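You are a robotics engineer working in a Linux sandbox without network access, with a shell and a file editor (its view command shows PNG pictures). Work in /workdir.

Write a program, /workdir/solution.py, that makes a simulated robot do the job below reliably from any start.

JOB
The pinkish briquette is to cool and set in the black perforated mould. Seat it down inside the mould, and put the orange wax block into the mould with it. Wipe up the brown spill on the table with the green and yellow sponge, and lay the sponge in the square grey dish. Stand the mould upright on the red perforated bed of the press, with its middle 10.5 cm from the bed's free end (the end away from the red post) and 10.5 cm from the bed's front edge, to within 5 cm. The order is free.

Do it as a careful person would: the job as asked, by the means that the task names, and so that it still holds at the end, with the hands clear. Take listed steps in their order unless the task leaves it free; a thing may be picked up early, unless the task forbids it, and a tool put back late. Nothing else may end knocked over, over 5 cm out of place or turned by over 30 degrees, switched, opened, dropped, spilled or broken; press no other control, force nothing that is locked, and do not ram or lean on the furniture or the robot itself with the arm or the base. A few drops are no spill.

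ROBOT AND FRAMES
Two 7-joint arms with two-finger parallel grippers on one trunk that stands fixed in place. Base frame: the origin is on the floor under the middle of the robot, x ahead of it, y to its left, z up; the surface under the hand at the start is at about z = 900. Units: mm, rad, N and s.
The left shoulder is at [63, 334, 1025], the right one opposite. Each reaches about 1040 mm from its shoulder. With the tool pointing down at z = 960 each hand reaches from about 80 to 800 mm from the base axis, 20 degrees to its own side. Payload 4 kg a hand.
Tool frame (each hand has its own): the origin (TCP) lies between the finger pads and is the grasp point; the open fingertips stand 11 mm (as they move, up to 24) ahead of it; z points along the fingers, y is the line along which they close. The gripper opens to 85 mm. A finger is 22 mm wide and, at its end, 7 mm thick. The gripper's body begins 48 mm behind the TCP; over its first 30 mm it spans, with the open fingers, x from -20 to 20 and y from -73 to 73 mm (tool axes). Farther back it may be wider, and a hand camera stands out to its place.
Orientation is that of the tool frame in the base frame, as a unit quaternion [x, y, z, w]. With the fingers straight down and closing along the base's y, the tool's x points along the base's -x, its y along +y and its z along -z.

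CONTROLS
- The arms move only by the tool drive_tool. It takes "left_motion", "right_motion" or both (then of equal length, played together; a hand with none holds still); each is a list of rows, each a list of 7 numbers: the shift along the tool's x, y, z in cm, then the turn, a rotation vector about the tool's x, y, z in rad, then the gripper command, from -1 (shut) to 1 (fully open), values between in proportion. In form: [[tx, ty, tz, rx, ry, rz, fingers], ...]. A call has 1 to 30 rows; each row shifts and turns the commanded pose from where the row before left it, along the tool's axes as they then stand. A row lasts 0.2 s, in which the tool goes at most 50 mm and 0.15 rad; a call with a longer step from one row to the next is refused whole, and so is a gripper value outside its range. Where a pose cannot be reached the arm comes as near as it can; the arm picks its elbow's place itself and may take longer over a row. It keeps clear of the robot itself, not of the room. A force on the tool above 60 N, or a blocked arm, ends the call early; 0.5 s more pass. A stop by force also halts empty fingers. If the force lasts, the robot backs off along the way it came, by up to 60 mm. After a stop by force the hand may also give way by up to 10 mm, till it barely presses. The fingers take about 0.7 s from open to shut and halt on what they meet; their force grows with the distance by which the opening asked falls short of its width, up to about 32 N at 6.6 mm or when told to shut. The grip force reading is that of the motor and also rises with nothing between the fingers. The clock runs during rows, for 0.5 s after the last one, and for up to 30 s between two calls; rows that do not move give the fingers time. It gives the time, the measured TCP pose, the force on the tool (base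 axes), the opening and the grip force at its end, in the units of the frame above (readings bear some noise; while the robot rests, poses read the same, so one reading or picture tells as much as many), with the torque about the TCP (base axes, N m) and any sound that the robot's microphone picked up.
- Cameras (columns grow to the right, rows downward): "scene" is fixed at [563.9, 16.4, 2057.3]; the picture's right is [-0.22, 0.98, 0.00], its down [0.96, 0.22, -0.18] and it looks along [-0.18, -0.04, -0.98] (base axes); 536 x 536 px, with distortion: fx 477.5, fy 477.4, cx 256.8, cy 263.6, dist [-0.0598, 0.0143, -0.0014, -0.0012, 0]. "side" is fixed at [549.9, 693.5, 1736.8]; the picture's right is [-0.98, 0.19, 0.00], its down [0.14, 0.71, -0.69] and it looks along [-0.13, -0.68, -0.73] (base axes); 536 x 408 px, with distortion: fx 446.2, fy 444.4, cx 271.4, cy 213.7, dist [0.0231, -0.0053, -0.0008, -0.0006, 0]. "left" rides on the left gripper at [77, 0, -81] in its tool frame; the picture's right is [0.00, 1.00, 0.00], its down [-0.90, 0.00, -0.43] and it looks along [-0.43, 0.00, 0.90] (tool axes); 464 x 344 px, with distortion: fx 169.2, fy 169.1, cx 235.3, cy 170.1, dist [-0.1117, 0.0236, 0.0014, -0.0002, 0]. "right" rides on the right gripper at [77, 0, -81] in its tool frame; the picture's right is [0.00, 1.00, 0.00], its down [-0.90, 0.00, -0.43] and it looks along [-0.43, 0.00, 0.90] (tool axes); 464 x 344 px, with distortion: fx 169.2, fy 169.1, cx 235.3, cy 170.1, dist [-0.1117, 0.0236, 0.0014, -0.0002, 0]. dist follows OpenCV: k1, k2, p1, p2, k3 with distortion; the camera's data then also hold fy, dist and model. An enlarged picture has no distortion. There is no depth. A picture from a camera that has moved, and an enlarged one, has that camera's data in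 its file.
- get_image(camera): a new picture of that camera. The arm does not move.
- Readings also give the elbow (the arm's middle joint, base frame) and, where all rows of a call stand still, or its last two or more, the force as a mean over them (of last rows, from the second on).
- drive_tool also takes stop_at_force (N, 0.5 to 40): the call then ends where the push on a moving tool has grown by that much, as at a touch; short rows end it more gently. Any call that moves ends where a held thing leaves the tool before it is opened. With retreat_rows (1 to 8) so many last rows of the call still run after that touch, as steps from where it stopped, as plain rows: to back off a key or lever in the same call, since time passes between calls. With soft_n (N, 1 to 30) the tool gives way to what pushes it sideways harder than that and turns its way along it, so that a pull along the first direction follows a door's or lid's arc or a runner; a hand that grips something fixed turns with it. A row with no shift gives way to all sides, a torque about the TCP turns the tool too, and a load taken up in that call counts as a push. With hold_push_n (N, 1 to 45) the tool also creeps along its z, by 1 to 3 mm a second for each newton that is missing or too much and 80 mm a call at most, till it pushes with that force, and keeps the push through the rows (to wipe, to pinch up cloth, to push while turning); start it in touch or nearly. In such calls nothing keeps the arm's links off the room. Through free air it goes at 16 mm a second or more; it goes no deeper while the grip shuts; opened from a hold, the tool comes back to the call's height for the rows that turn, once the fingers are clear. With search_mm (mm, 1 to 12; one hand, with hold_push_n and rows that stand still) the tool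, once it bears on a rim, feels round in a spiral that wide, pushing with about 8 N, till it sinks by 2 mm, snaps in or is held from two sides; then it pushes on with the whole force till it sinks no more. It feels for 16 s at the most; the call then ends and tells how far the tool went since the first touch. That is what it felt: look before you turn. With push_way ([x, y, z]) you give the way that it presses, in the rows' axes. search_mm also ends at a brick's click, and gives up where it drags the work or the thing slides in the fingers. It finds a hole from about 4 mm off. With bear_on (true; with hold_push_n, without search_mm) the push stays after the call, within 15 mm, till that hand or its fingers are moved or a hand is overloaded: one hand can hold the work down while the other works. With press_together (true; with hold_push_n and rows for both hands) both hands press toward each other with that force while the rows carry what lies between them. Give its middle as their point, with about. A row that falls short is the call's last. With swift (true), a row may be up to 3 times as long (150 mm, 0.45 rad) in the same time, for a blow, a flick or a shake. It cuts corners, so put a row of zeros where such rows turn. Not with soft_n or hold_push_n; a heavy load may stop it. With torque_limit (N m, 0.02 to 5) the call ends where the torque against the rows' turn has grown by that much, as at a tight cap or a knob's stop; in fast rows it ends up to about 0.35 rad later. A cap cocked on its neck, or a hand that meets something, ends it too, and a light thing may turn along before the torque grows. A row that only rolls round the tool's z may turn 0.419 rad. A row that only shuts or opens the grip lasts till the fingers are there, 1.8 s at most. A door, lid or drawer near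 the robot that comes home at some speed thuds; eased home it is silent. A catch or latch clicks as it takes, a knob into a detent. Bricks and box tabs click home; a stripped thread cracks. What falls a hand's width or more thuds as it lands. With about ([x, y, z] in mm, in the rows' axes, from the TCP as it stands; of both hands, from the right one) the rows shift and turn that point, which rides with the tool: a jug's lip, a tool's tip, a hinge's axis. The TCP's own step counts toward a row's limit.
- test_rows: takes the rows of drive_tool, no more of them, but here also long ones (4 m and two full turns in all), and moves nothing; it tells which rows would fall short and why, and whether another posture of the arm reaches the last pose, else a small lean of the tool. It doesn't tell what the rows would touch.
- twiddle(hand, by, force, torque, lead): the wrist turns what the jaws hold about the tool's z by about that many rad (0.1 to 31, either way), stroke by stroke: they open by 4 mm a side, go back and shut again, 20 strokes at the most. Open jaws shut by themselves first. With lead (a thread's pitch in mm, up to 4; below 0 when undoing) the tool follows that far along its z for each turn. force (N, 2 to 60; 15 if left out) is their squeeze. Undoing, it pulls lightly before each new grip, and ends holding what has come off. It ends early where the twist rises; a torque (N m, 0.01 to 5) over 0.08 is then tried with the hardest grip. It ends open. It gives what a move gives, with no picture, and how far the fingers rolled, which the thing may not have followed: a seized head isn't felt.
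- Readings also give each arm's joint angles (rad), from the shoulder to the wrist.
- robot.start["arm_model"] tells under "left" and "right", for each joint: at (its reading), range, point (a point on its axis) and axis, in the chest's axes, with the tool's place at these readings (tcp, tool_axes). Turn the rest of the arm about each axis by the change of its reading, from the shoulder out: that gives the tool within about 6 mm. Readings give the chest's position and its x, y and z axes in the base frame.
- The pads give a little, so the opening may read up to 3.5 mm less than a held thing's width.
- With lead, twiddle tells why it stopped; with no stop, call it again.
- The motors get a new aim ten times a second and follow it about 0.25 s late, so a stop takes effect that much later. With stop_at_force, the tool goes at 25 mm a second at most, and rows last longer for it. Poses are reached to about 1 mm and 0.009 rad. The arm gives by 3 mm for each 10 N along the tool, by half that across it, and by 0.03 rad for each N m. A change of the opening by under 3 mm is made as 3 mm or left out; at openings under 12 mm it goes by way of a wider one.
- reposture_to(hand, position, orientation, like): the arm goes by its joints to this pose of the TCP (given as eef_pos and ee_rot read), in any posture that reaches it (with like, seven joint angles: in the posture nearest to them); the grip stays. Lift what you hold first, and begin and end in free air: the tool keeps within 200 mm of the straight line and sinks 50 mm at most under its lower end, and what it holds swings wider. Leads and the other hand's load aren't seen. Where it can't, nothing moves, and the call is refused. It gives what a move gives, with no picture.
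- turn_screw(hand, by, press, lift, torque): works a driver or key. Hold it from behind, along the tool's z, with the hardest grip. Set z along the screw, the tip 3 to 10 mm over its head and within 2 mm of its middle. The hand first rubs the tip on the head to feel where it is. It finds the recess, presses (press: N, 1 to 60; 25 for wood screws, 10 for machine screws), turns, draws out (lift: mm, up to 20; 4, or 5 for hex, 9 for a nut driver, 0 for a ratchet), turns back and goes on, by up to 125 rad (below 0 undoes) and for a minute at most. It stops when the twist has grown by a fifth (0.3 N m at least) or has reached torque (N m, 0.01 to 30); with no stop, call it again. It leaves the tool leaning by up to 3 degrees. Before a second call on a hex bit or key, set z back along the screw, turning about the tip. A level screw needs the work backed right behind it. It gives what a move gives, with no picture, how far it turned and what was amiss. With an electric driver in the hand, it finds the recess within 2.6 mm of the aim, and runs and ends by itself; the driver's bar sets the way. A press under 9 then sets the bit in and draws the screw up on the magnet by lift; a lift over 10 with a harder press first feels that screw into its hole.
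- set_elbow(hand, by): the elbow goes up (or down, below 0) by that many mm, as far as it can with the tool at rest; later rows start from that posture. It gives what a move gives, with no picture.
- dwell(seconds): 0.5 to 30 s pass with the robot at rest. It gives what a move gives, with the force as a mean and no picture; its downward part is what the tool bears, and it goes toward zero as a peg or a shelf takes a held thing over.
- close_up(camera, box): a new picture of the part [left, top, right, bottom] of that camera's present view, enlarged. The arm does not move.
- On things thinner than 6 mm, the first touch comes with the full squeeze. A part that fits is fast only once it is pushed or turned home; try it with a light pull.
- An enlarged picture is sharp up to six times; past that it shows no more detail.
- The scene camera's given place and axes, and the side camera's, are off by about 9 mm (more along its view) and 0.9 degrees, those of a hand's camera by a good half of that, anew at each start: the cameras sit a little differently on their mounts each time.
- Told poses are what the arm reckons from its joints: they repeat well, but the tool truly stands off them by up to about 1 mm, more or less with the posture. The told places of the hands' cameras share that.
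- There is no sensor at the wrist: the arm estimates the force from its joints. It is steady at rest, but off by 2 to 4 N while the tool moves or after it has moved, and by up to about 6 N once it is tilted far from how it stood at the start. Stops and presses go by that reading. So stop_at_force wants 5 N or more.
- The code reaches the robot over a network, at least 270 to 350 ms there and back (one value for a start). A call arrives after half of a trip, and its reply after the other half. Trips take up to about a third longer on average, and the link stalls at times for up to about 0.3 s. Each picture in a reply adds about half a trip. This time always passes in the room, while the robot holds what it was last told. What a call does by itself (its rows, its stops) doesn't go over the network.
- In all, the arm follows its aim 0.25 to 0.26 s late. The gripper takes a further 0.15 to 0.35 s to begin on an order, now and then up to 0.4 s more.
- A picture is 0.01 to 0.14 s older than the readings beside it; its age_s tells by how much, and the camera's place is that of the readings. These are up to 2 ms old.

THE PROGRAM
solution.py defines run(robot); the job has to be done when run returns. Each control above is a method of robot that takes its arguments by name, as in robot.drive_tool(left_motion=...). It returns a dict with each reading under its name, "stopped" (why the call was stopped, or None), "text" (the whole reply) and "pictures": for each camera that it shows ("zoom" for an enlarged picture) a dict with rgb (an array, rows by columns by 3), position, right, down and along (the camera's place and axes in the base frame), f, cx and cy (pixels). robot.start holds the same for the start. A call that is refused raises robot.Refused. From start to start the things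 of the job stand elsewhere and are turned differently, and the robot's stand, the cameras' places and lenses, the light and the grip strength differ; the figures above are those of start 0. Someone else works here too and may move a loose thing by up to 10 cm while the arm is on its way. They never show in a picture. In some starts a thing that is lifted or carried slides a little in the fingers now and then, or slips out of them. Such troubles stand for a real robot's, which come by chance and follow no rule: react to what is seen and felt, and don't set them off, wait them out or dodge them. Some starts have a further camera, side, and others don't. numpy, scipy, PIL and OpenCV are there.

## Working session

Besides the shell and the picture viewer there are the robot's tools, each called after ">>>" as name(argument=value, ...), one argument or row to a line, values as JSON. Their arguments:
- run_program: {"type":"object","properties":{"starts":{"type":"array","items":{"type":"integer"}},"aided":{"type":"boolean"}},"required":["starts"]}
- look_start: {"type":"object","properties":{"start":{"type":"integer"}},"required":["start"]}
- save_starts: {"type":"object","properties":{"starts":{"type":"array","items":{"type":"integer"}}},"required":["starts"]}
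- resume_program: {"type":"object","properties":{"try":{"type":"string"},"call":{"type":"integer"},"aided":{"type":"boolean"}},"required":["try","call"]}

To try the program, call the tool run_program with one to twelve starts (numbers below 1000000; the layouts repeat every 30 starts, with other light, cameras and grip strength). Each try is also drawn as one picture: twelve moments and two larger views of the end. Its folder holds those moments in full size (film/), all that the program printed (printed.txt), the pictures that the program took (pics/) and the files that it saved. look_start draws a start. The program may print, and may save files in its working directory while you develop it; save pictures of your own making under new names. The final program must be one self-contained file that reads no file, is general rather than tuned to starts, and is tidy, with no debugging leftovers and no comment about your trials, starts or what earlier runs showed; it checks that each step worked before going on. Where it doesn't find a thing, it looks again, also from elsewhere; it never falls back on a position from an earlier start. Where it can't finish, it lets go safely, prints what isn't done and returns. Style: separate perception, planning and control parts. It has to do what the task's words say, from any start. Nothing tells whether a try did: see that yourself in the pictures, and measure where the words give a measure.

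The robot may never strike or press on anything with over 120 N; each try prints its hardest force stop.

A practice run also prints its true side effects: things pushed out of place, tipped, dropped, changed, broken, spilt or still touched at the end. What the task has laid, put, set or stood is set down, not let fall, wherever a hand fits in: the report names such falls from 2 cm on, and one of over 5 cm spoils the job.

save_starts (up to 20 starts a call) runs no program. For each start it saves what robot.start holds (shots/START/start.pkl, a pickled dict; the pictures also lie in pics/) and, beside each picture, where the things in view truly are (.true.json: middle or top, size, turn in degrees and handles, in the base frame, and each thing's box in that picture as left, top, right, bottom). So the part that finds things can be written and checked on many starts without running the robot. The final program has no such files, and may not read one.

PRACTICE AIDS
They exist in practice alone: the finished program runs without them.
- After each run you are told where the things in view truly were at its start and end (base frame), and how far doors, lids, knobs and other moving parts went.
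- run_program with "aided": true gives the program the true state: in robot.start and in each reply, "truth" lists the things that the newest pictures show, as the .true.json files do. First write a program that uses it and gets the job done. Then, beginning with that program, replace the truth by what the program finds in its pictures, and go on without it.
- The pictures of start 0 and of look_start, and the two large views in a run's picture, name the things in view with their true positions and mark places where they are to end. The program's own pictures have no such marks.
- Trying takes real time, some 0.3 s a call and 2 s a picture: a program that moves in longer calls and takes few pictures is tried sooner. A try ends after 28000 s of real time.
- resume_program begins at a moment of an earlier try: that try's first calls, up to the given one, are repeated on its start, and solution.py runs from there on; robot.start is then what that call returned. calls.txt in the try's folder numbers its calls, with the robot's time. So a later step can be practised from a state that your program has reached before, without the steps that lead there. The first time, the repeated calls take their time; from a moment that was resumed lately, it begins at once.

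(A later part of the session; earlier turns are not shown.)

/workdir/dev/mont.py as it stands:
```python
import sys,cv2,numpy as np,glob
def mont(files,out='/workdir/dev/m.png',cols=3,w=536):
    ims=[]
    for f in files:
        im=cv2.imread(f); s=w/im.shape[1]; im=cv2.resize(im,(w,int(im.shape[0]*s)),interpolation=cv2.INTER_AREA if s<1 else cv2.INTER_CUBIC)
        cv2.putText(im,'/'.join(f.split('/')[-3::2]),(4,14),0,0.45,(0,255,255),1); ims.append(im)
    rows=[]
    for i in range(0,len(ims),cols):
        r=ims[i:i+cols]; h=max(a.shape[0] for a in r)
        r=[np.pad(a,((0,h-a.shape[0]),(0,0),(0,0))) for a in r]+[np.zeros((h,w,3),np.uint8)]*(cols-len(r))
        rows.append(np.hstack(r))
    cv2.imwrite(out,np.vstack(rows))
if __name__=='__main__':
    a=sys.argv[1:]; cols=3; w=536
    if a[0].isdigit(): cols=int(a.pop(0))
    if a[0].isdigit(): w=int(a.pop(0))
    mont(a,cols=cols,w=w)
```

>>> run_program(
  starts=[0,16],
  aided=true,
)

```text
start 0: the program ran to its end; ended at 149 s after 92 calls; force stops 0; side effects: none; picture: runs/007_start0/film.png
truly, at the start (base frame, mm): wet paper briquette middle [287.0, 326.0, 928.0], turned -7.0 degrees; briquette mould middle [401.0, 49.0, 950.0], turned -94.0 degrees; wax block middle [490.0, 250.0, 911.0], turned -90.0 degrees; sponge middle [273.0, -99.0, 916.0]; clip dish middle [516.0, -374.0, 912.0], turned 11.0 degrees; press loading bed top [680.0, 155.0, 945.0], turned -90.0 degrees; briquette press ram middle [680.0, -95.0, 1092.0], slid to 0.0 (shut -2.0, open 50.0); briquette press lever middle [680.0, 90.0, 1324.0], turned to -0.0 degrees (shut 0.0, open 38.0); rubber glove middle [510.0, 513.0, 1028.0], its own corners [[547.0, 567.0, 973.0], [555.0, 469.0, 973.0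], [485.0, 480.0, 952.0], [474.0, 558.0, 975.0]], 35% lying open
truly, at the end (base frame, mm): wet paper briquette middle [681.0, 156.0, 977.0], turned 91.0 degrees; briquette mould middle [679.0, 175.0, 995.0], turned -90.0 degrees; wax block middle [679.0, 163.0, 1017.0], turned -90.0 degrees; sponge middle [510.0, -375.0, 920.0]; clip dish middle [516.0, -374.0, 912.0], turned 11.0 degrees; rubber glove middle [510.0, 513.0, 1028.0], its own corners [[547.0, 567.0, 973.0], [555.0, 469.0, 973.0], [485.0, 480.0, 952.0], [474.0, 558.0, 975.0]], 35% lying open; rubber glove middle [545.0, 642.0, 1026.0], its own corners [[546.0, 695.0, 979.0], [490.0, 617.0, 981.0], [545.0, 589.0, 959.0], [592.0, 654.0, 942.0]], 32% lying open; pulp wad middle [615.0, 550.0, 952.0], turned -54.0 degrees; wax marker middle [562.0, -624.0, 913.0], turned -158.0 degrees; pulp wad middle [645.0, 455.0, 952.0], turned -83.0 degrees
truly, parts that move: briquette press ram slides from -2 (shut) to 50 (open) mm: 0 at the start, 0 to 0 on the way, 0 at the end; briquette press lever turns from 0 (shut) to 38 (open) degrees: -0 at the start, -0 to -0 on the way, -0 at the end; wipes tub lid turns from 0 (shut) to 120 (open) degrees: -0 at the start, -0 to -0 on the way, -0 at the end
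.6 5.1 q [ 0.6  0.2 -0.1  2.   0.   1.  -0.7]
  STOP stopped in row 7 (right hand): the force on the tool changed by as much as was asked; the commanded pose now lies on the row's line, as far along as the tool got
t=121.5 r  move err [-0.4  0.5 18.3] 0.011 p [ 324.6 -109.5  933.3] F [0.1, 0.9, 0.7] T [-0.27, 0.13, -0.08] open 50.0 6.1 q [ 0.6  0.2 -0.1  2.   0.   0.9 -0.7]
t=122.9 r  rest p [ 324.5 -109.5  933.4] F [0.07, 0.77, 0.63] T [-0.27, 0.13, -0.09] open 50.0 5.7 q [ 0.6  0.2 -0.1  2.   0.   0.9 -0.7]
t=126.5 r  move err [-2.7  0.6 -4.9] 0.005 p [ 422.3 -109.4  928.4] F [-4.6, 1.1, 4.7] T [-0.29, 0.11, -0.08] open 50.0 7.1 q [ 0.5  0.4 -0.1  1.8  0.   1.  -0.6]
t=129.8 r  move err [ 6.2  0.9 -1.2] 0.016 p [ 331.2 -109.1  927.2] F [5.8, -1.0, 5.7] T [0.19, -0.02, 0.03] open 50.0 6.8 q [ 0.6  0.2 -0.1  2.   0.   0.9 -0.7]
t=131.2 r  move err [-3.6 -1.4 -3.8] 0.009 p [ 321.4 -111.4  986.2] F [-0.1, 0.8, -1.5] T [-0.22, 0.0, -0.26] open 49.6 4.6 q [ 0.6  0.1 -0.1  1.9  0.   1.1 -0.7]
     truth {'name': 'sponge', 'centre': [320.0, -111.0, 966.0], 'corners': [[363.0, -142.0, 953.0], [364.0, -80.0, 954.0], [276.0, -80.0, 954.0], [276.0, -141.0, 953.0]], 'top_z': 984.0}
     truth {'name': 'clip dish', 'centre': [516.0, -374.0, 912.0], 'yaw': 11.0, 'tilt': 0}
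t=136.4 r  move err [-3.7 -1.5 -6.7] 0.010 p [ 512.3 -375.5  983.3] F [0.1, 1.6, -2.0] T [-0.26, 0.18, -0.09] open 49.6 4.8 q [-0.   0.4  0.1  1.6 -0.1  1.2  0.3]
     truth {'name': 'clip dish', 'centre': [516.0, -374.0, 912.0], 'yaw': 11.0, 'tilt': 0}
t=138.0 r  move err [-3.8 -1.1 -6.1] 0.008 p [ 512.2 -375.1  963.9] F [1.0, 0.3, -1.1] T [-0.21, 0.24, -0.02] open 49.6 4.7 q [-0.   0.4  0.1  1.6 -0.1  1.1  0.3]
  STOP stopped in row 10 (right hand): the force on the tool changed by as much as was asked; the commanded pose now lies on the row's line, as far along as the tool got
t=140.9 r  move err [-3.6 -1.1 12.1] 0.008 p [ 512.4 -375.1  937.1] F [-0.3, 0.7, 1.0] T [-0.36, 0.05, 0.05] open 50.0 5.8 q [-0.   0.4  0.1  1.7 -0.1  1.   0.3]
t=142.6 r  grip 72.0 p [ 511.4 -375.1  936.1] F [0.03, 1.2, -0.03] T [-0.34, 0.14, 0.06] open 71.5 0.0 q [-0.   0.4  0.1  1.7 -0.1  1.   0.3]
t=144.8 r  move err [-0.8  0.3 -0.4] 0.003 p [ 515.2 -373.7 1099.6] F [-0.3, 0.6, -0.7] T [-0.17, -0.03, -0.04] open 71.5 0.0 q [-0.   0.3  0.1  1.3 -0.   1.5  0.3]
t=148.6 r  move err [-0.5  0.3 -0.1] 0.003 p [ 329.5 -399.7 1199.9] F [1.4, 1.0, -1.8] T [-0.12, 0.42, -0.17] open 72.0 0.1 q [-0.2 -0.1  0.   1.4 -0.   1.8  2.4]

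start 16: the program ran to its end; ended at 153 s after 92 calls; force stops 0; side effects: none; picture: runs/007_start16/film.png
truly, at the start (base frame, mm): wet paper briquette middle [490.0, 320.0, 928.0], turned 0.0 degrees; briquette mould middle [500.0, 80.0, 950.0], turned 0.0 degrees; wax block middle [590.0, 250.0, 911.0], turned -90.0 degrees; sponge middle [527.0, -274.0, 916.0]; clip dish middle [724.0, -367.0, 912.0], turned -57.0 degrees; press loading bed top [780.0, 155.0, 945.0], turned -90.0 degrees; briquette press ram middle [780.0, -95.0, 1092.0], slid to 0.0 (shut -2.0, open 50.0)
truly, at the end (base frame, mm): wet paper briquette middle [776.0, 156.0, 977.0], turned 90.0 degrees; briquette mould middle [776.0, 136.0, 995.0], turned 90.0 degrees; wax block middle [776.0, 146.0, 1017.0], turned 90.0 degrees; sponge middle [721.0, -366.0, 920.0]; clip dish middle [724.0, -367.0, 912.0], turned -57.0 degrees; rubber glove middle [610.0, 513.0, 1028.0], its own corners [[647.0, 567.0, 973.0], [655.0, 469.0, 973.0], [585.0, 480.0, 952.0], [574.0, 558.0, 975.0]], 35% lying open; rubber glove middle [645.0, 642.0, 1026.0], its own corners [[646.0, 695.0, 979.0], [590.0, 617.0, 981.0], [645.0, 589.0, 959.0], [692.0, 654.0, 942.0]], 32% lying open
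truly, parts that move: briquette press ram slides from -2 (shut) to 50 (open) mm: 0 at the start, 0 to 0 on the way, 0 at the end; briquette press lever turns from 0 (shut) to 38 (open) degrees: -0 at the start, -0 to -0 on the way, -0 at the end; wipes tub lid turns from 0 (shut) to 120 (open) degrees: -0 at the start, -0 to -0 on the way, -0 at the end
on the row's line, as far along as the tool got
t=125.6 r  move err [ 1.   0.7 17. ] 0.005 p [ 426.  -109.3  932. ] F [-1.9, -0.1, 3.4] T [-0.04, -0.27, -0.06] open 50.8 6.0 q [ 0.7  0.4  0.2  1.8 -0.1  1.  -0.4]
t=127.1 r  rest p [ 426.  -109.3  932.1] F [-1.91, -0.13, 3.41] T [-0.05, -0.27, -0.07] open 50.8 6.0 q [ 0.7  0.4  0.2  1.8 -0.1  1.  -0.4]
t=130.5 r  move err [-1.5  0.5 -2.4] 0.006 p [ 523.5 -109.5  929.6] F [-6.2, -1.0, 5.8] T [0.07, -0.38, 0.0] open 50.8 6.4 q [ 0.6  0.6  0.2  1.4 -0.1  1.1 -0.3]
t=133.8 r  move err [ 3.6 -0.4 -0.5] 0.008 p [ 428.6 -110.4  929.1] F [1.9, -0.9, 4.4] T [0.15, -0.23, -0.04] open 50.8 6.2 q [ 0.7  0.4  0.2  1.8 -0.1  1.  -0.4]
t=135.1 r  move err [-3.1 -0.4 -2.4] 0.011 p [ 421.9 -110.4  987.6] F [0.7, 0.1, -2.0] T [-0.15, 0.04, -0.09] open 50.0 4.5 q [ 0.7  0.3  0.2  1.7 -0.1  1.2 -0.5]
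     truth {'name': 'sponge', 'centre': [422.0, -111.0, 967.0], 'corners': [[466.0, -141.0, 954.0], [466.0, -80.0, 955.0], [378.0, -80.0, 955.0], [378.0, -141.0, 955.0]], 'top_z': 985.0}
     truth {'name': 'clip dish', 'centre': [724.0, -367.0, 912.0], 'yaw': -57.0, 'tilt': 0}
t=140.8 r  move err [-2.8 -1.4 -6. ] 0.008 p [ 721.2 -368.4  984. ] F [0.2, -0.4, -1.0] T [-0.13, -0.04, -0.08] open 50.0 5.0 q [-0.   1.   0.1  0.5 -0.1  1.7  0.7]
     truth {'name': 'clip dish', 'centre': [724.0, -367.0, 912.0], 'yaw': -57.0, 'tilt': 0}
t=142.4 r  move err [-2.6  0.2 -4.6] 0.004 p [ 721.4 -366.8  965.4] F [0.7, 0.4, 2.2] T [-0.03, 0.0, 0.05] open 50.0 5.4 q [-0.   1.   0.1  0.6 -0.1  1.6  0.7]
  STOP stopped in row 9 (right hand): the force on the tool changed by as much as was asked; the commanded pose now lies on the row's line, as far along as the tool got
t=145.1 r  move err [-2.7 -0.5 13.6] 0.006 p [ 721.3 -367.5  938.6] F [-0.3, 1.1, 3.1] T [-0.14, 0.08, -0.15] open 50.4 5.2 q [-0.   1.   0.1  0.6 -0.1  1.5  0.7]
t=146.8 r  grip 72.0 p [ 721.2 -367.5  938.2] F [-0.45, 0.95, 2.24] T [-0.11, -0.01, -0.16] open 72.4 0.1 q [-0.   1.   0.1  0.6 -0.1  1.5  0.7]
   >> right hand out of reach, approached as far as the arm can: row 4 (row 4: joint 4 at its end (1 is at the shoulder); short by 31.0 mm and 0.0 rad)
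t=148.7 r  move err [ -1.2  -0.4 -66.8] 0.003 p [ 722.8 -367.4 1033.2] F [-1.2, -0.3, 0.5] T [-0.11, -0.15, 0.0] open 72.4 0.2 q [-0.1  1.1  0.1  0.  -0.1  2.   0.6]
t=152.6 r  move err [ -1.6  -0.1 -66.6] 0.006 p [ 328.4 -400.1 1133.4] F [0.0, 1.8, -0.4] T [-0.19, -0.01, -0.11] open 72.4 0.1 q [-0.3 -0.1 -0.   1.7 -0.   1.6  2.4]
```

```bash
cd /workdir; grep -v truth runs/007_start16/printed.txt | cut -c1-200 | sed -n 26,50p; python3 dev/mont.py 3 $(ls runs/007_start16/pics/*{zoom,side}.png | grep -v 000_ | sort)
```

```text
t=54.4 l  move err [-0.1 -0.1  3.3] 0.004 p [509.9  79.9 988.3] F [-2.0, -0.6, 1.0] T [-0.08, -0.21, 0.23] open 34.8 27.3 q [ 0.8  0.6  0.6  1.3 -0.3  1.3 -0.3]
t=56.0 l  grip 50.0 p [509.9  79.9 988.2] F [-2.12, -0.55, 0.61] T [-0.1, -0.23, 0.23] open 50.0 0.1 q [ 0.8  0.6  0.6  1.3 -0.3  1.3 -0.3]
t=58.2 l  move err [ 0.2 -0.4 -1.2] 0.002 p [ 510.2   79.6 1098.8] F [-1.7, -1.4, 0.3] T [0.08, -0.23, 0.15] open 50.0 0.2 q [ 0.8  0.5  0.6  1.  -0.3  1.6 -0.3]
t=61.6 l  grip 22.0 p [ 509.8   80.5 1100.1] F [-1.7, -1.4, 0.27] T [0.11, -0.23, 0.12] open 22.0 0.0 q [ 0.8  0.5  0.6  1.  -0.3  1.6 -0.3]
t=65.1 l  move err [-0.3  0.5 -0.1] 0.006 p [ 565.7   80.5 1059.9] F [-3.5, -1.9, 1.2] T [0.12, -0.31, 0.22] open 22.0 0.1 q [ 0.3  0.5  0.1  1.2 -0.5  1.3  1.5]
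t=66.7 l  move err [-0.3  0.5 -0.2] 0.007 p [ 565.7   80.5 1039.8] F [-2.2, -1.3, -1.8] T [-0.19, -0.28, 0.3] open 22.0 0.0 q [ 0.3  0.5  0.1  1.3 -0.5  1.3  1.5]
t=69.5 l  move err [-0.4  0.3 -0.8] 0.008 p [565.6  80.3 989.2] F [-2.1, -1.6, 0.0] T [0.1, -0.16, 0.34] open 22.0 0.1 q [ 0.3  0.6  0.1  1.4 -0.5  1.2  1.6]
t=71.6 l  grip 0.0 p [566.3  80.2 989.9] F [-0.95, -1.47, 0.17] T [0.32, -0.24, 0.25] open 4.0 23.7 q [ 0.3  0.6  0.1  1.4 -0.5  1.2  1.6]
t=73.6 l  move err [ 0.4  1.2 -2.5] 0.014 p [ 566.4   81.2 1052.5] F [-0.2, -0.5, -16.3] T [-0.06, -0.85, 0.1] open 4.4 24.0 q [ 0.3  0.5  0.1  1.2 -0.5  1.3  1.5]
t=75.9 l  rest p [ 566.1   80.4 1055.1] F [-1.44, -0.23, -16.25] T [-0.16, -1.13, 0.12] open 4.4 24.7 q [ 0.3  0.5  0.1  1.2 -0.5  1.3  1.5]
t=82.0 l  move err [-1.8  0.1 -0.1] 0.012 p [ 518.2  146.1 1054.9] F [-2.8, -1.4, -17.0] T [0.88, -0.26, 0.19] open 4.4 24.3 q [ 0.9  0.2  0.5  1.7  0.1  0.9 -0.5]
t=85.8 l  move err [ -2.1   1.3 -17. ] 0.028 p [ 777.9  202.3 1038. ] F [-1.0, -0.1, -15.1] T [0.64, -0.2, 0.15] open 4.0 24.1 q [ 0.4  0.8  0.5  0.8 -0.3  1.2 -0. ]
t=89.5 l  move err [-2.2  1.6 11.9] 0.015 p [ 777.8  202.6 1036.9] F [-0.6, 1.5, 1.8] T [0.52, -0.19, -0.1] open 4.0 24.1 q [ 0.4  0.8  0.5  0.9 -0.3  1.1 -0. ]
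t=92.8 l  grip 22.0 p [ 777.4  202.3 1035.8] F [-3.3, -0.82, -2.63] T [-0.14, -0.07, 0.12] open 22.0 0.1 q [ 0.4  0.8  0.5  0.9 -0.3  1.1 -0. ]
t=94.3 l  move err [-2.   0.8 -1.2] 0.010 p [ 748.   201.8 1098.8] F [-1.5, -0.4, -0.8] T [-0.18, -0.3, 0.16] open 22.0 0.1 q [ 0.4  0.7  0.5  0.8 -0.3  1.2 -0.1]
t=97.5 l  move err [-2.4 -0.2  0. ] 0.006 p [ 347.6  299.8 1200. ] F [-2.8, 0.2, 0.0] T [-0.12, -0.23, -0.07] open 22.0 0.1 q [ 0.6 -0.1  0.5  1.4  0.   1.8 -0.1]
t=99.6 l  move err [-1.9 -0.9 -1. ] 0.007 p [ 298.1  419.1 1199. ] F [-0.6, -2.0, -1.0] T [0.23, -0.22, 0.1] open 22.0 0.0 q [ 0.7 -0.2  0.8  1.5  0.2  1.8  0.9]
t=106.3 r  move err [0.1 0.4 0.9] 0.006 p [ 527.1 -273.6 1080.9] F [-2.1, 0.1, 2.0] T [0.01, -0.11, 0.04] open 85.2 0.1 q [ 0.4  0.4  0.5  1.3 -0.2  1.5 -0.6]
t=108.0 r  move err [-0.2  0.6  0.8] 0.004 p [ 526.8 -273.4 1000.8] F [-1.4, -0.2, 0.4] T [0.0, -0.16, -0.03] open 85.2 0.1 q [ 0.4  0.4  0.5  1.5 -0.2  1.3 -0.6]
t=109.6 r  move err [0.7 0.2 0.6] 0.006 p [ 527.7 -273.8  970.6] F [-0.5, -1.2, 2.4] T [0.11, 0.05, -0.06] open 85.2 0.2 q [ 0.4  0.5  0.4  1.5 -0.2  1.2 -0.6]
t=112.1 r  move err [0.6 0.  0.1] 0.007 p [ 527.6 -274.   930.1] F [-0.8, -1.7, 3.5] T [0.35, 0.04, -0.06] open 85.2 0.0 q [ 0.4  0.5  0.4  1.6 -0.2  1.1 -0.6]
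t=113.9 r  grip 54.0 p [ 527.7 -273.9  931.5] F [-0.89, -1.49, 4.03] T [0.23, 0.04, -0.02] open 56.0 4.2 q [ 0.4  0.5  0.4  1.6 -0.2  1.1 -0.6]
t=116.0 r  grip 48.0 p [ 527.5 -274.2  932. ] F [-0.01, -0.6, 4.57] T [0.15, 0.22, -0.08] open 50.8 6.1 q [ 0.4  0.5  0.4  1.6 -0.2  1.1 -0.6]
t=117.5 r  move err [-0.1  0.2  1.2] 0.008 p [ 526.9 -273.8  991.2] F [0.0, 0.8, -1.7] T [-0.32, -0.05, -0.09] open 50.0 4.4 q [ 0.4  0.4  0.4  1.5 -0.2  1.2 -0.6]
t=118.9 r  rest p [ 527.2 -273.8  990.9] F [0.07, 0.82, -1.49] T [-0.32, -0.06, -0.07] open 50.0 5.1 q [ 0.4  0.4  0.4  1.5 -0.2  1.2 -0.6]
```

View /workdir/dev/m.png

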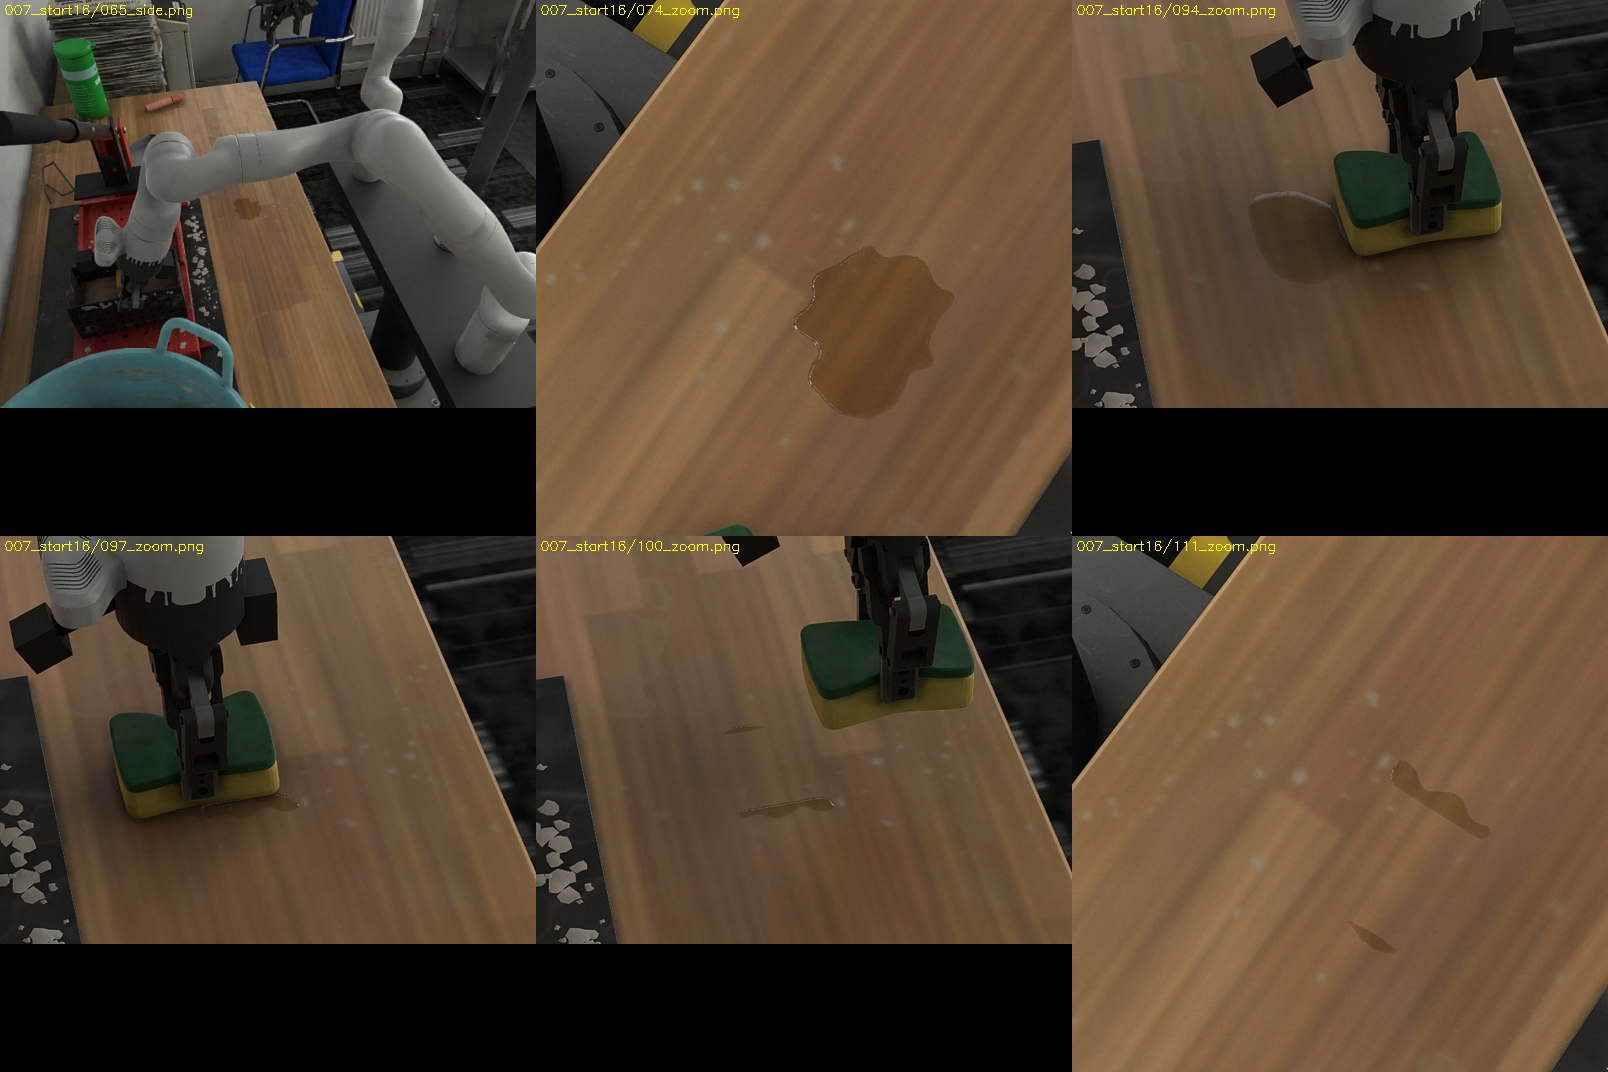

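```bash
cd /workdir; cat > dev/quiet.py <<'E'
_log=open('log.txt','w')
import builtins
def print(*a,**k):
    builtins.print(*a,file=_log,flush=True)
E
cat dev/quiet.py dev/lib1.py dev/e4.py > solution.py
```

```text
(no output)
```

>>> run_program(
  starts=[1,2,3,4,5,6,7,8],
  aided=true,
)

```text
start 1: the program ran to its end; ended at 151 s after 92 calls; force stops 0; side effects: none; picture: runs/008_start1/film.png
truly, at the start (base frame, mm): wet paper briquette middle [421.0, 430.0, 928.0], turned 171.0 degrees; briquette mould middle [488.0, 90.0, 950.0], turned -77.0 degrees; wax block middle [590.0, 300.0, 911.0], turned -90.0 degrees; sponge middle [452.0, -264.0, 916.0]; clip dish middle [437.0, -408.0, 912.0], turned 85.0 degrees; press loading bed top [780.0, 205.0, 945.0], turned -90.0 degrees; briquette press ram middle [780.0, -45.0, 1092.0], slid to 0.0 (shut -2.0, open 50.0)
truly, at the end (base frame, mm): wet paper briquette middle [493.0, 62.0, 932.0], turned -80.0 degrees; briquette mould middle [488.0, 86.0, 950.0], turned -80.0 degrees; wax block middle [488.0, 80.0, 972.0], turned -79.0 degrees; sponge middle [437.0, -407.0, 920.0]; clip dish middle [437.0, -408.0, 912.0], turned 85.0 degrees; press loading bed top [780.0, 205.0, 945.0], turned -90.0 degrees; rubber glove middle [610.0, 563.0, 1028.0], its own corners [[647.0, 617.0, 973.0], [655.0, 519.0, 973.0], [585.0, 530.0, 952.0], [574.0, 608.0, 975.0]], 35% lying open
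truly, parts that move: briquette press ram slides from -2 (shut) to 50 (open) mm: 0 at the start, 0 to 0 on the way, 0 at the end; briquette press lever turns from 0 (shut) to 38 (open) degrees: -0 at the start, -0 to -0 on the way, -0 at the end

start 2: the program ran to its end; ended at 156 s after 92 calls; force stops 0; side effects: none; picture: runs/008_start2/film.png
truly, at the start (base frame, mm): wet paper briquette middle [399.0, 298.0, 928.0], turned -34.0 degrees; briquette mould middle [392.0, 73.0, 950.0], turned -1.0 degrees; wax block middle [590.0, 250.0, 911.0], turned -90.0 degrees; sponge middle [565.0, -248.0, 916.0]; clip dish middle [489.0, -498.0, 912.0], turned -120.0 degrees; press loading bed top [780.0, 155.0, 945.0], turned -90.0 degrees
truly, at the end (base frame, mm): wet paper briquette middle [779.0, 157.0, 977.0], turned 91.0 degrees; briquette mould middle [779.0, 137.0, 995.0], turned 90.0 degrees; wax block middle [779.0, 148.0, 1017.0], turned 91.0 degrees; sponge middle [485.0, -497.0, 920.0]; clip dish middle [489.0, -498.0, 912.0], turned -120.0 degrees; rubber glove middle [610.0, 513.0, 1028.0], its own corners [[647.0, 567.0, 973.0], [655.0, 469.0, 973.0], [585.0, 480.0, 952.0], [574.0, 558.0, 975.0]], 35% lying open; rubber glove middle [645.0, 642.0, 1026.0], its own corners [[646.0, 695.0, 979.0], [590.0, 617.0, 981.0], [645.0, 589.0, 959.0], [692.0, 654.0, 942.0]], 32% lying open
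truly, parts that move: briquette press ram slides from -2 (shut) to 50 (open) mm: 0 at the start, 0 to 0 on the way, 0 at the end; briquette press lever turns from 0 (shut) to 38 (open) degrees: -0 at the start, -0 to -0 on the way, -0 at the end; wipes tub lid turns from 0 (shut) to 120 (open) degrees: -0 at the start, -0 to -0 on the way, -0 at the end

start 3: the program ran to its end; ended at 144 s after 92 calls; force stops 0; side effects: none; picture: runs/008_start3/film.png
truly, at the start (base frame, mm): wet paper briquette middle [328.0, 379.0, 928.0], turned 5.0 degrees; briquette mould middle [428.0, 127.0, 950.0], turned -89.0 degrees; wax block middle [540.0, 250.0, 911.0], turned -90.0 degrees; sponge middle [512.0, -272.0, 916.0]; clip dish middle [519.0, -458.0, 912.0], turned 69.0 degrees; press loading bed top [730.0, 155.0, 945.0], turned -90.0 degrees; briquette press ram middle [730.0, -95.0, 1092.0], slid to 0.0 (shut -2.0, open 50.0); briquette press lever middle [730.0, 90.0, 1324.0], turned to -0.0 degrees (shut 0.0, open 38.0)
truly, at the end (base frame, mm): wet paper briquette middle [730.0, 157.0, 977.0], turned 90.0 degrees; briquette mould middle [728.0, 177.0, 995.0], turned -90.0 degrees; wax block middle [729.0, 166.0, 1017.0], turned -90.0 degrees; sponge middle [518.0, -457.0, 920.0]; clip dish middle [519.0, -458.0, 912.0], turned 69.0 degrees; rubber glove middle [560.0, 513.0, 1028.0], its own corners [[597.0, 567.0, 973.0], [605.0, 469.0, 973.0], [535.0, 480.0, 952.0], [524.0, 558.0, 975.0]], 35% lying open; rubber glove middle [595.0, 642.0, 1026.0], its own corners [[596.0, 695.0, 979.0], [540.0, 617.0, 981.0], [595.0, 589.0, 959.0], [642.0, 654.0, 942.0]], 32% lying open
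truly, parts that move: briquette press ram slides from -2 (shut) to 50 (open) mm: 0 at the start, 0 to 0 on the way, 0 at the end; briquette press lever turns from 0 (shut) to 38 (open) degrees: -0 at the start, -0 to -0 on the way, -0 at the end; wipes tub lid turns from 0 (shut) to 120 (open) degrees: -0 at the start, -0 to -0 on the way, -0 at the end

start 4: the program ran to its end; ended at 143 s after 92 calls; force stops 0; side effects: none; picture: runs/008_start4/film.png
truly, at the start (base frame, mm): wet paper briquette middle [367.0, 249.0, 928.0], turned 165.0 degrees; briquette mould middle [455.0, 27.0, 950.0], turned 97.0 degrees; wax block middle [540.0, 200.0, 911.0], turned -90.0 degrees; sponge middle [381.0, -336.0, 916.0]; clip dish middle [712.0, -401.0, 912.0], turned 31.0 degrees; press loading bed top [730.0, 105.0, 945.0], turned -90.0 degrees; briquette press ram middle [730.0, -145.0, 1092.0], slid to 0.0 (shut -2.0, open 50.0); briquette press lever middle [730.0, 40.0, 1324.0], turned to -0.0 degrees (shut 0.0, open 38.0); rubber glove middle [560.0, 463.0, 1028.0], its own corners [[597.0, 517.0, 973.0], [605.0, 419.0, 973.0], [535.0, 430.0, 952.0], [524.0, 508.0, 975.0]], 35% lying open
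truly, at the end (base frame, mm): wet paper briquette middle [728.0, 106.0, 977.0], turned -90.0 degrees; briquette mould middle [729.0, 86.0, 995.0], turned 90.0 degrees; wax block middle [728.0, 97.0, 1017.0], turned -90.0 degrees; sponge middle [709.0, -399.0, 920.0]; clip dish middle [712.0, -401.0, 912.0], turned 31.0 degrees; rubber glove middle [560.0, 463.0, 1028.0], its own corners [[597.0, 517.0, 973.0], [605.0, 419.0, 973.0], [535.0, 430.0, 952.0], [524.0, 508.0, 975.0]], 35% lying open; rubber glove middle [595.0, 592.0, 1026.0], its own corners [[596.0, 645.0, 979.0], [540.0, 567.0, 981.0], [595.0, 539.0, 959.0], [642.0, 604.0, 942.0]], 32% lying open
truly, parts that move: briquette press ram slides from -2 (shut) to 50 (open) mm: 0 at the start, 0 to 0 on the way, 0 at the end; briquette press lever turns from 0 (shut) to 38 (open) degrees: -0 at the start, -0 to -0 on the way, -0 at the end; wipes tub lid turns from 0 (shut) to 120 (open) degrees: -0 at the start, -0 to -0 on the way, -0 at the end

start 5: the program ran to its end; ended at 151 s after 92 calls; force stops 0; side effects: none; picture: runs/008_start5/film.png
truly, at the start (base frame, mm): wet paper briquette middle [440.0, 320.0, 928.0], turned 0.0 degrees; briquette mould middle [388.0, 63.0, 950.0], turned 167.0 degrees; wax block middle [540.0, 250.0, 911.0], turned -90.0 degrees; sponge middle [389.0, -372.0, 916.0]; clip dish middle [656.0, -423.0, 912.0], turned 6.0 degrees; press loading bed top [730.0, 155.0, 945.0], turned -90.0 degrees; briquette press ram middle [730.0, -95.0, 1092.0], slid to 0.0 (shut -2.0, open 50.0); briquette press lever middle [730.0, 90.0, 1324.0], turned to -0.0 degrees (shut 0.0, open 38.0); rubber glove middle [560.0, 513.0, 1028.0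], its own corners [[597.0, 567.0, 973.0], [605.0, 469.0, 973.0], [535.0, 480.0, 952.0], [524.0, 558.0, 975.0]], 35% lying open
truly, at the end (base frame, mm): wet paper briquette middle [405.0, 59.0, 932.0], turned 48.0 degrees; briquette mould middle [416.0, 73.0, 950.0], turned -132.0 degrees; wax block middle [403.0, 56.0, 972.0], turned 48.0 degrees; sponge middle [655.0, -424.0, 920.0]; clip dish middle [656.0, -423.0, 912.0], turned 6.0 degrees; press loading bed top [730.0, 155.0, 945.0], turned -90.0 degrees; rubber glove middle [560.0, 513.0, 1028.0], its own corners [[597.0, 567.0, 973.0], [605.0, 469.0, 973.0], [535.0, 480.0, 952.0], [524.0, 558.0, 975.0]], 35% lying open; rubber glove middle [595.0, 642.0, 1026.0], its own corners [[596.0, 695.0, 979.0], [539.0, 617.0, 981.0], [595.0, 589.0, 959.0], [642.0, 654.0, 942.0]], 32% lying open
truly, parts that move: briquette press ram slides from -2 (shut) to 50 (open) mm: 0 at the start, 0 to 0 on the way, 0 at the end; briquette press lever turns from 0 (shut) to 38 (open) degrees: -0 at the start, -0 to -0 on the way, -0 at the end; wipes tub lid turns from 0 (shut) to 120 (open) degrees: -0 at the start, -0 to -0 on the way, -0 at the end

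start 6: the program ran to its end; ended at 151 s after 92 calls; force stops 0; side effects: none; picture: runs/008_start6/film.png
truly, at the start (base frame, mm): wet paper briquette middle [302.0, 330.0, 928.0], turned -3.0 degrees; briquette mould middle [400.0, 80.0, 950.0], turned 0.0 degrees; wax block middle [490.0, 250.0, 911.0], turned -90.0 degrees; sponge middle [457.0, -270.0, 916.0]; clip dish middle [631.0, -368.0, 912.0], turned 166.0 degrees; press loading bed top [680.0, 155.0, 945.0], turned -90.0 degrees; briquette press ram middle [680.0, -95.0, 1092.0], slid to 0.0 (shut -2.0, open 50.0); briquette press lever middle [680.0, 90.0, 1324.0], turned to -0.0 degrees (shut 0.0, open 38.0); rubber glove middle [510.0, 513.0, 1028.0], its own corners [[547.0, 567.0, 973.0], [555.0, 469.0, 973.0], [485.0, 480.0, 952.0], [474.0, 558.0, 975.0]], 35% lying open
truly, at the end (base frame, mm): wet paper briquette middle [680.0, 156.0, 977.0], turned 91.0 degrees; briquette mould middle [679.0, 136.0, 995.0], turned 90.0 degrees; wax block middle [679.0, 147.0, 1017.0], turned 90.0 degrees; sponge middle [631.0, -368.0, 920.0]; clip dish middle [631.0, -368.0, 912.0], turned 166.0 degrees; rubber glove middle [510.0, 513.0, 1028.0], its own corners [[547.0, 567.0, 973.0], [555.0, 469.0, 973.0], [485.0, 480.0, 952.0], [474.0, 558.0, 975.0]], 35% lying open; rubber glove middle [545.0, 642.0, 1026.0], its own corners [[546.0, 695.0, 979.0], [489.0, 617.0, 981.0], [545.0, 589.0, 959.0], [592.0, 654.0, 942.0]], 32% lying open; pulp wad middle [615.0, 550.0, 952.0], turned -54.0 degrees; pulp wad middle [645.0, 455.0, 952.0], turned -83.0 degrees; wax marker middle [562.0, -623.0, 913.0], turned -158.0 degrees
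truly, parts that move: briquette press ram slides from -2 (shut) to 50 (open) mm: 0 at the start, 0 to 0 on the way, 0 at the end; briquette press lever turns from 0 (shut) to 38 (open) degrees: -0 at the start, -0 to -0 on the way, -0 at the end; wipes tub lid turns from 0 (shut) to 120 (open) degrees: -0 at the start, -0 to -0 on the way, -0 at the end

start 7: the program ran to its end; ended at 141 s after 92 calls; force stops 0; side effects: none; picture: runs/008_start7/film.png
truly, at the start (base frame, mm): wet paper briquette middle [440.0, 270.0, 928.0], turned 0.0 degrees; briquette mould middle [406.0, 32.0, 950.0], turned 99.0 degrees; wax block middle [540.0, 200.0, 911.0], turned -90.0 degrees; sponge middle [371.0, -318.0, 916.0]; clip dish middle [544.0, -453.0, 912.0], turned -125.0 degrees; press loading bed top [730.0, 105.0, 945.0], turned -90.0 degrees; briquette press lever middle [730.0, 40.0, 1324.0], turned to -0.0 degrees (shut 0.0, open 38.0); briquette press ram middle [730.0, -145.0, 1092.0], slid to 0.0 (shut -2.0, open 50.0); rubber glove middle [560.0, 463.0, 1028.0], its own corners [[597.0, 517.0, 973.0], [605.0, 419.0, 973.0], [535.0, 430.0, 952.0], [524.0, 508.0, 975.0]], 35% lying open
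truly, at the end (base frame, mm): wet paper briquette middle [729.0, 105.0, 977.0], turned 91.0 degrees; briquette mould middle [729.0, 85.0, 995.0], turned 90.0 degrees; wax block middle [730.0, 96.0, 1017.0], turned -89.0 degrees; sponge middle [542.0, -454.0, 920.0]; clip dish middle [544.0, -453.0, 912.0], turned -125.0 degrees; rubber glove middle [560.0, 463.0, 1028.0], its own corners [[597.0, 517.0, 973.0], [605.0, 419.0, 973.0], [535.0, 430.0, 952.0], [524.0, 508.0, 975.0]], 35% lying open; rubber glove middle [595.0, 592.0, 1026.0], its own corners [[596.0, 645.0, 979.0], [540.0, 567.0, 981.0], [595.0, 539.0, 959.0], [642.0, 604.0, 942.0]], 32% lying open; pulp wad middle [665.0, 500.0, 952.0], turned -54.0 degrees
truly, parts that move: briquette press lever turns from 0 (shut) to 38 (open) degrees: -0 at the start, -0 to -0 on the way, -0 at the end; briquette press ram slides from -2 (shut) to 50 (open) mm: 0 at the start, 0 to 0 on the way, 0 at the end; wipes tub lid turns from 0 (shut) to 120 (open) degrees: -0 at the start, -0 to -0 on the way, -0 at the end

start 8: the program ran to its end; ended at 146 s after 92 calls; force stops 0; side effects: none; picture: runs/008_start8/film.png
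truly, at the start (base frame, mm): wet paper briquette middle [390.0, 320.0, 928.0], turned 0.0 degrees; briquette mould middle [313.0, 59.0, 950.0], turned 2.0 degrees; wax block middle [490.0, 250.0, 911.0], turned -90.0 degrees; sponge middle [314.0, -291.0, 916.0]; clip dish middle [374.0, -440.0, 912.0], turned 105.0 degrees; press loading bed top [680.0, 155.0, 945.0], turned -90.0 degrees; briquette press lever middle [680.0, 90.0, 1324.0], turned to -0.0 degrees (shut 0.0, open 38.0); briquette press ram middle [680.0, -95.0, 1092.0], slid to 0.0 (shut -2.0, open 50.0); rubber glove middle [510.0, 513.0, 1028.0], its own corners [[547.0, 567.0, 973.0], [555.0, 469.0, 973.0], [485.0, 480.0, 952.0], [474.0, 558.0, 975.0]], 35% lying open
truly, at the end (base frame, mm): wet paper briquette middle [678.0, 156.0, 977.0], turned 90.0 degrees; briquette mould middle [679.0, 136.0, 995.0], turned 90.0 degrees; wax block middle [679.0, 146.0, 1017.0], turned 90.0 degrees; sponge middle [372.0, -440.0, 920.0]; clip dish middle [374.0, -440.0, 912.0], turned 105.0 degrees; rubber glove middle [510.0, 513.0, 1028.0], its own corners [[547.0, 567.0, 973.0], [555.0, 469.0, 973.0], [485.0, 480.0, 952.0], [474.0, 558.0, 975.0]], 35% lying open; rubber glove middle [545.0, 642.0, 1026.0], its own corners [[546.0, 695.0, 979.0], [489.0, 617.0, 981.0], [545.0, 589.0, 959.0], [592.0, 654.0, 942.0]], 32% lying open; pulp wad middle [615.0, 550.0, 952.0], turned -54.0 degrees; pulp wad middle [645.0, 455.0, 952.0], turned -83.0 degrees; wax marker middle [562.0, -623.0, 913.0], turned -158.0 degrees
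truly, parts that move: briquette press lever turns from 0 (shut) to 38 (open) degrees: -0 at the start, -0 to -0 on the way, -0 at the end; briquette press ram slides from -2 (shut) to 50 (open) mm: 0 at the start, 0 to 0 on the way, 0 at the end
```

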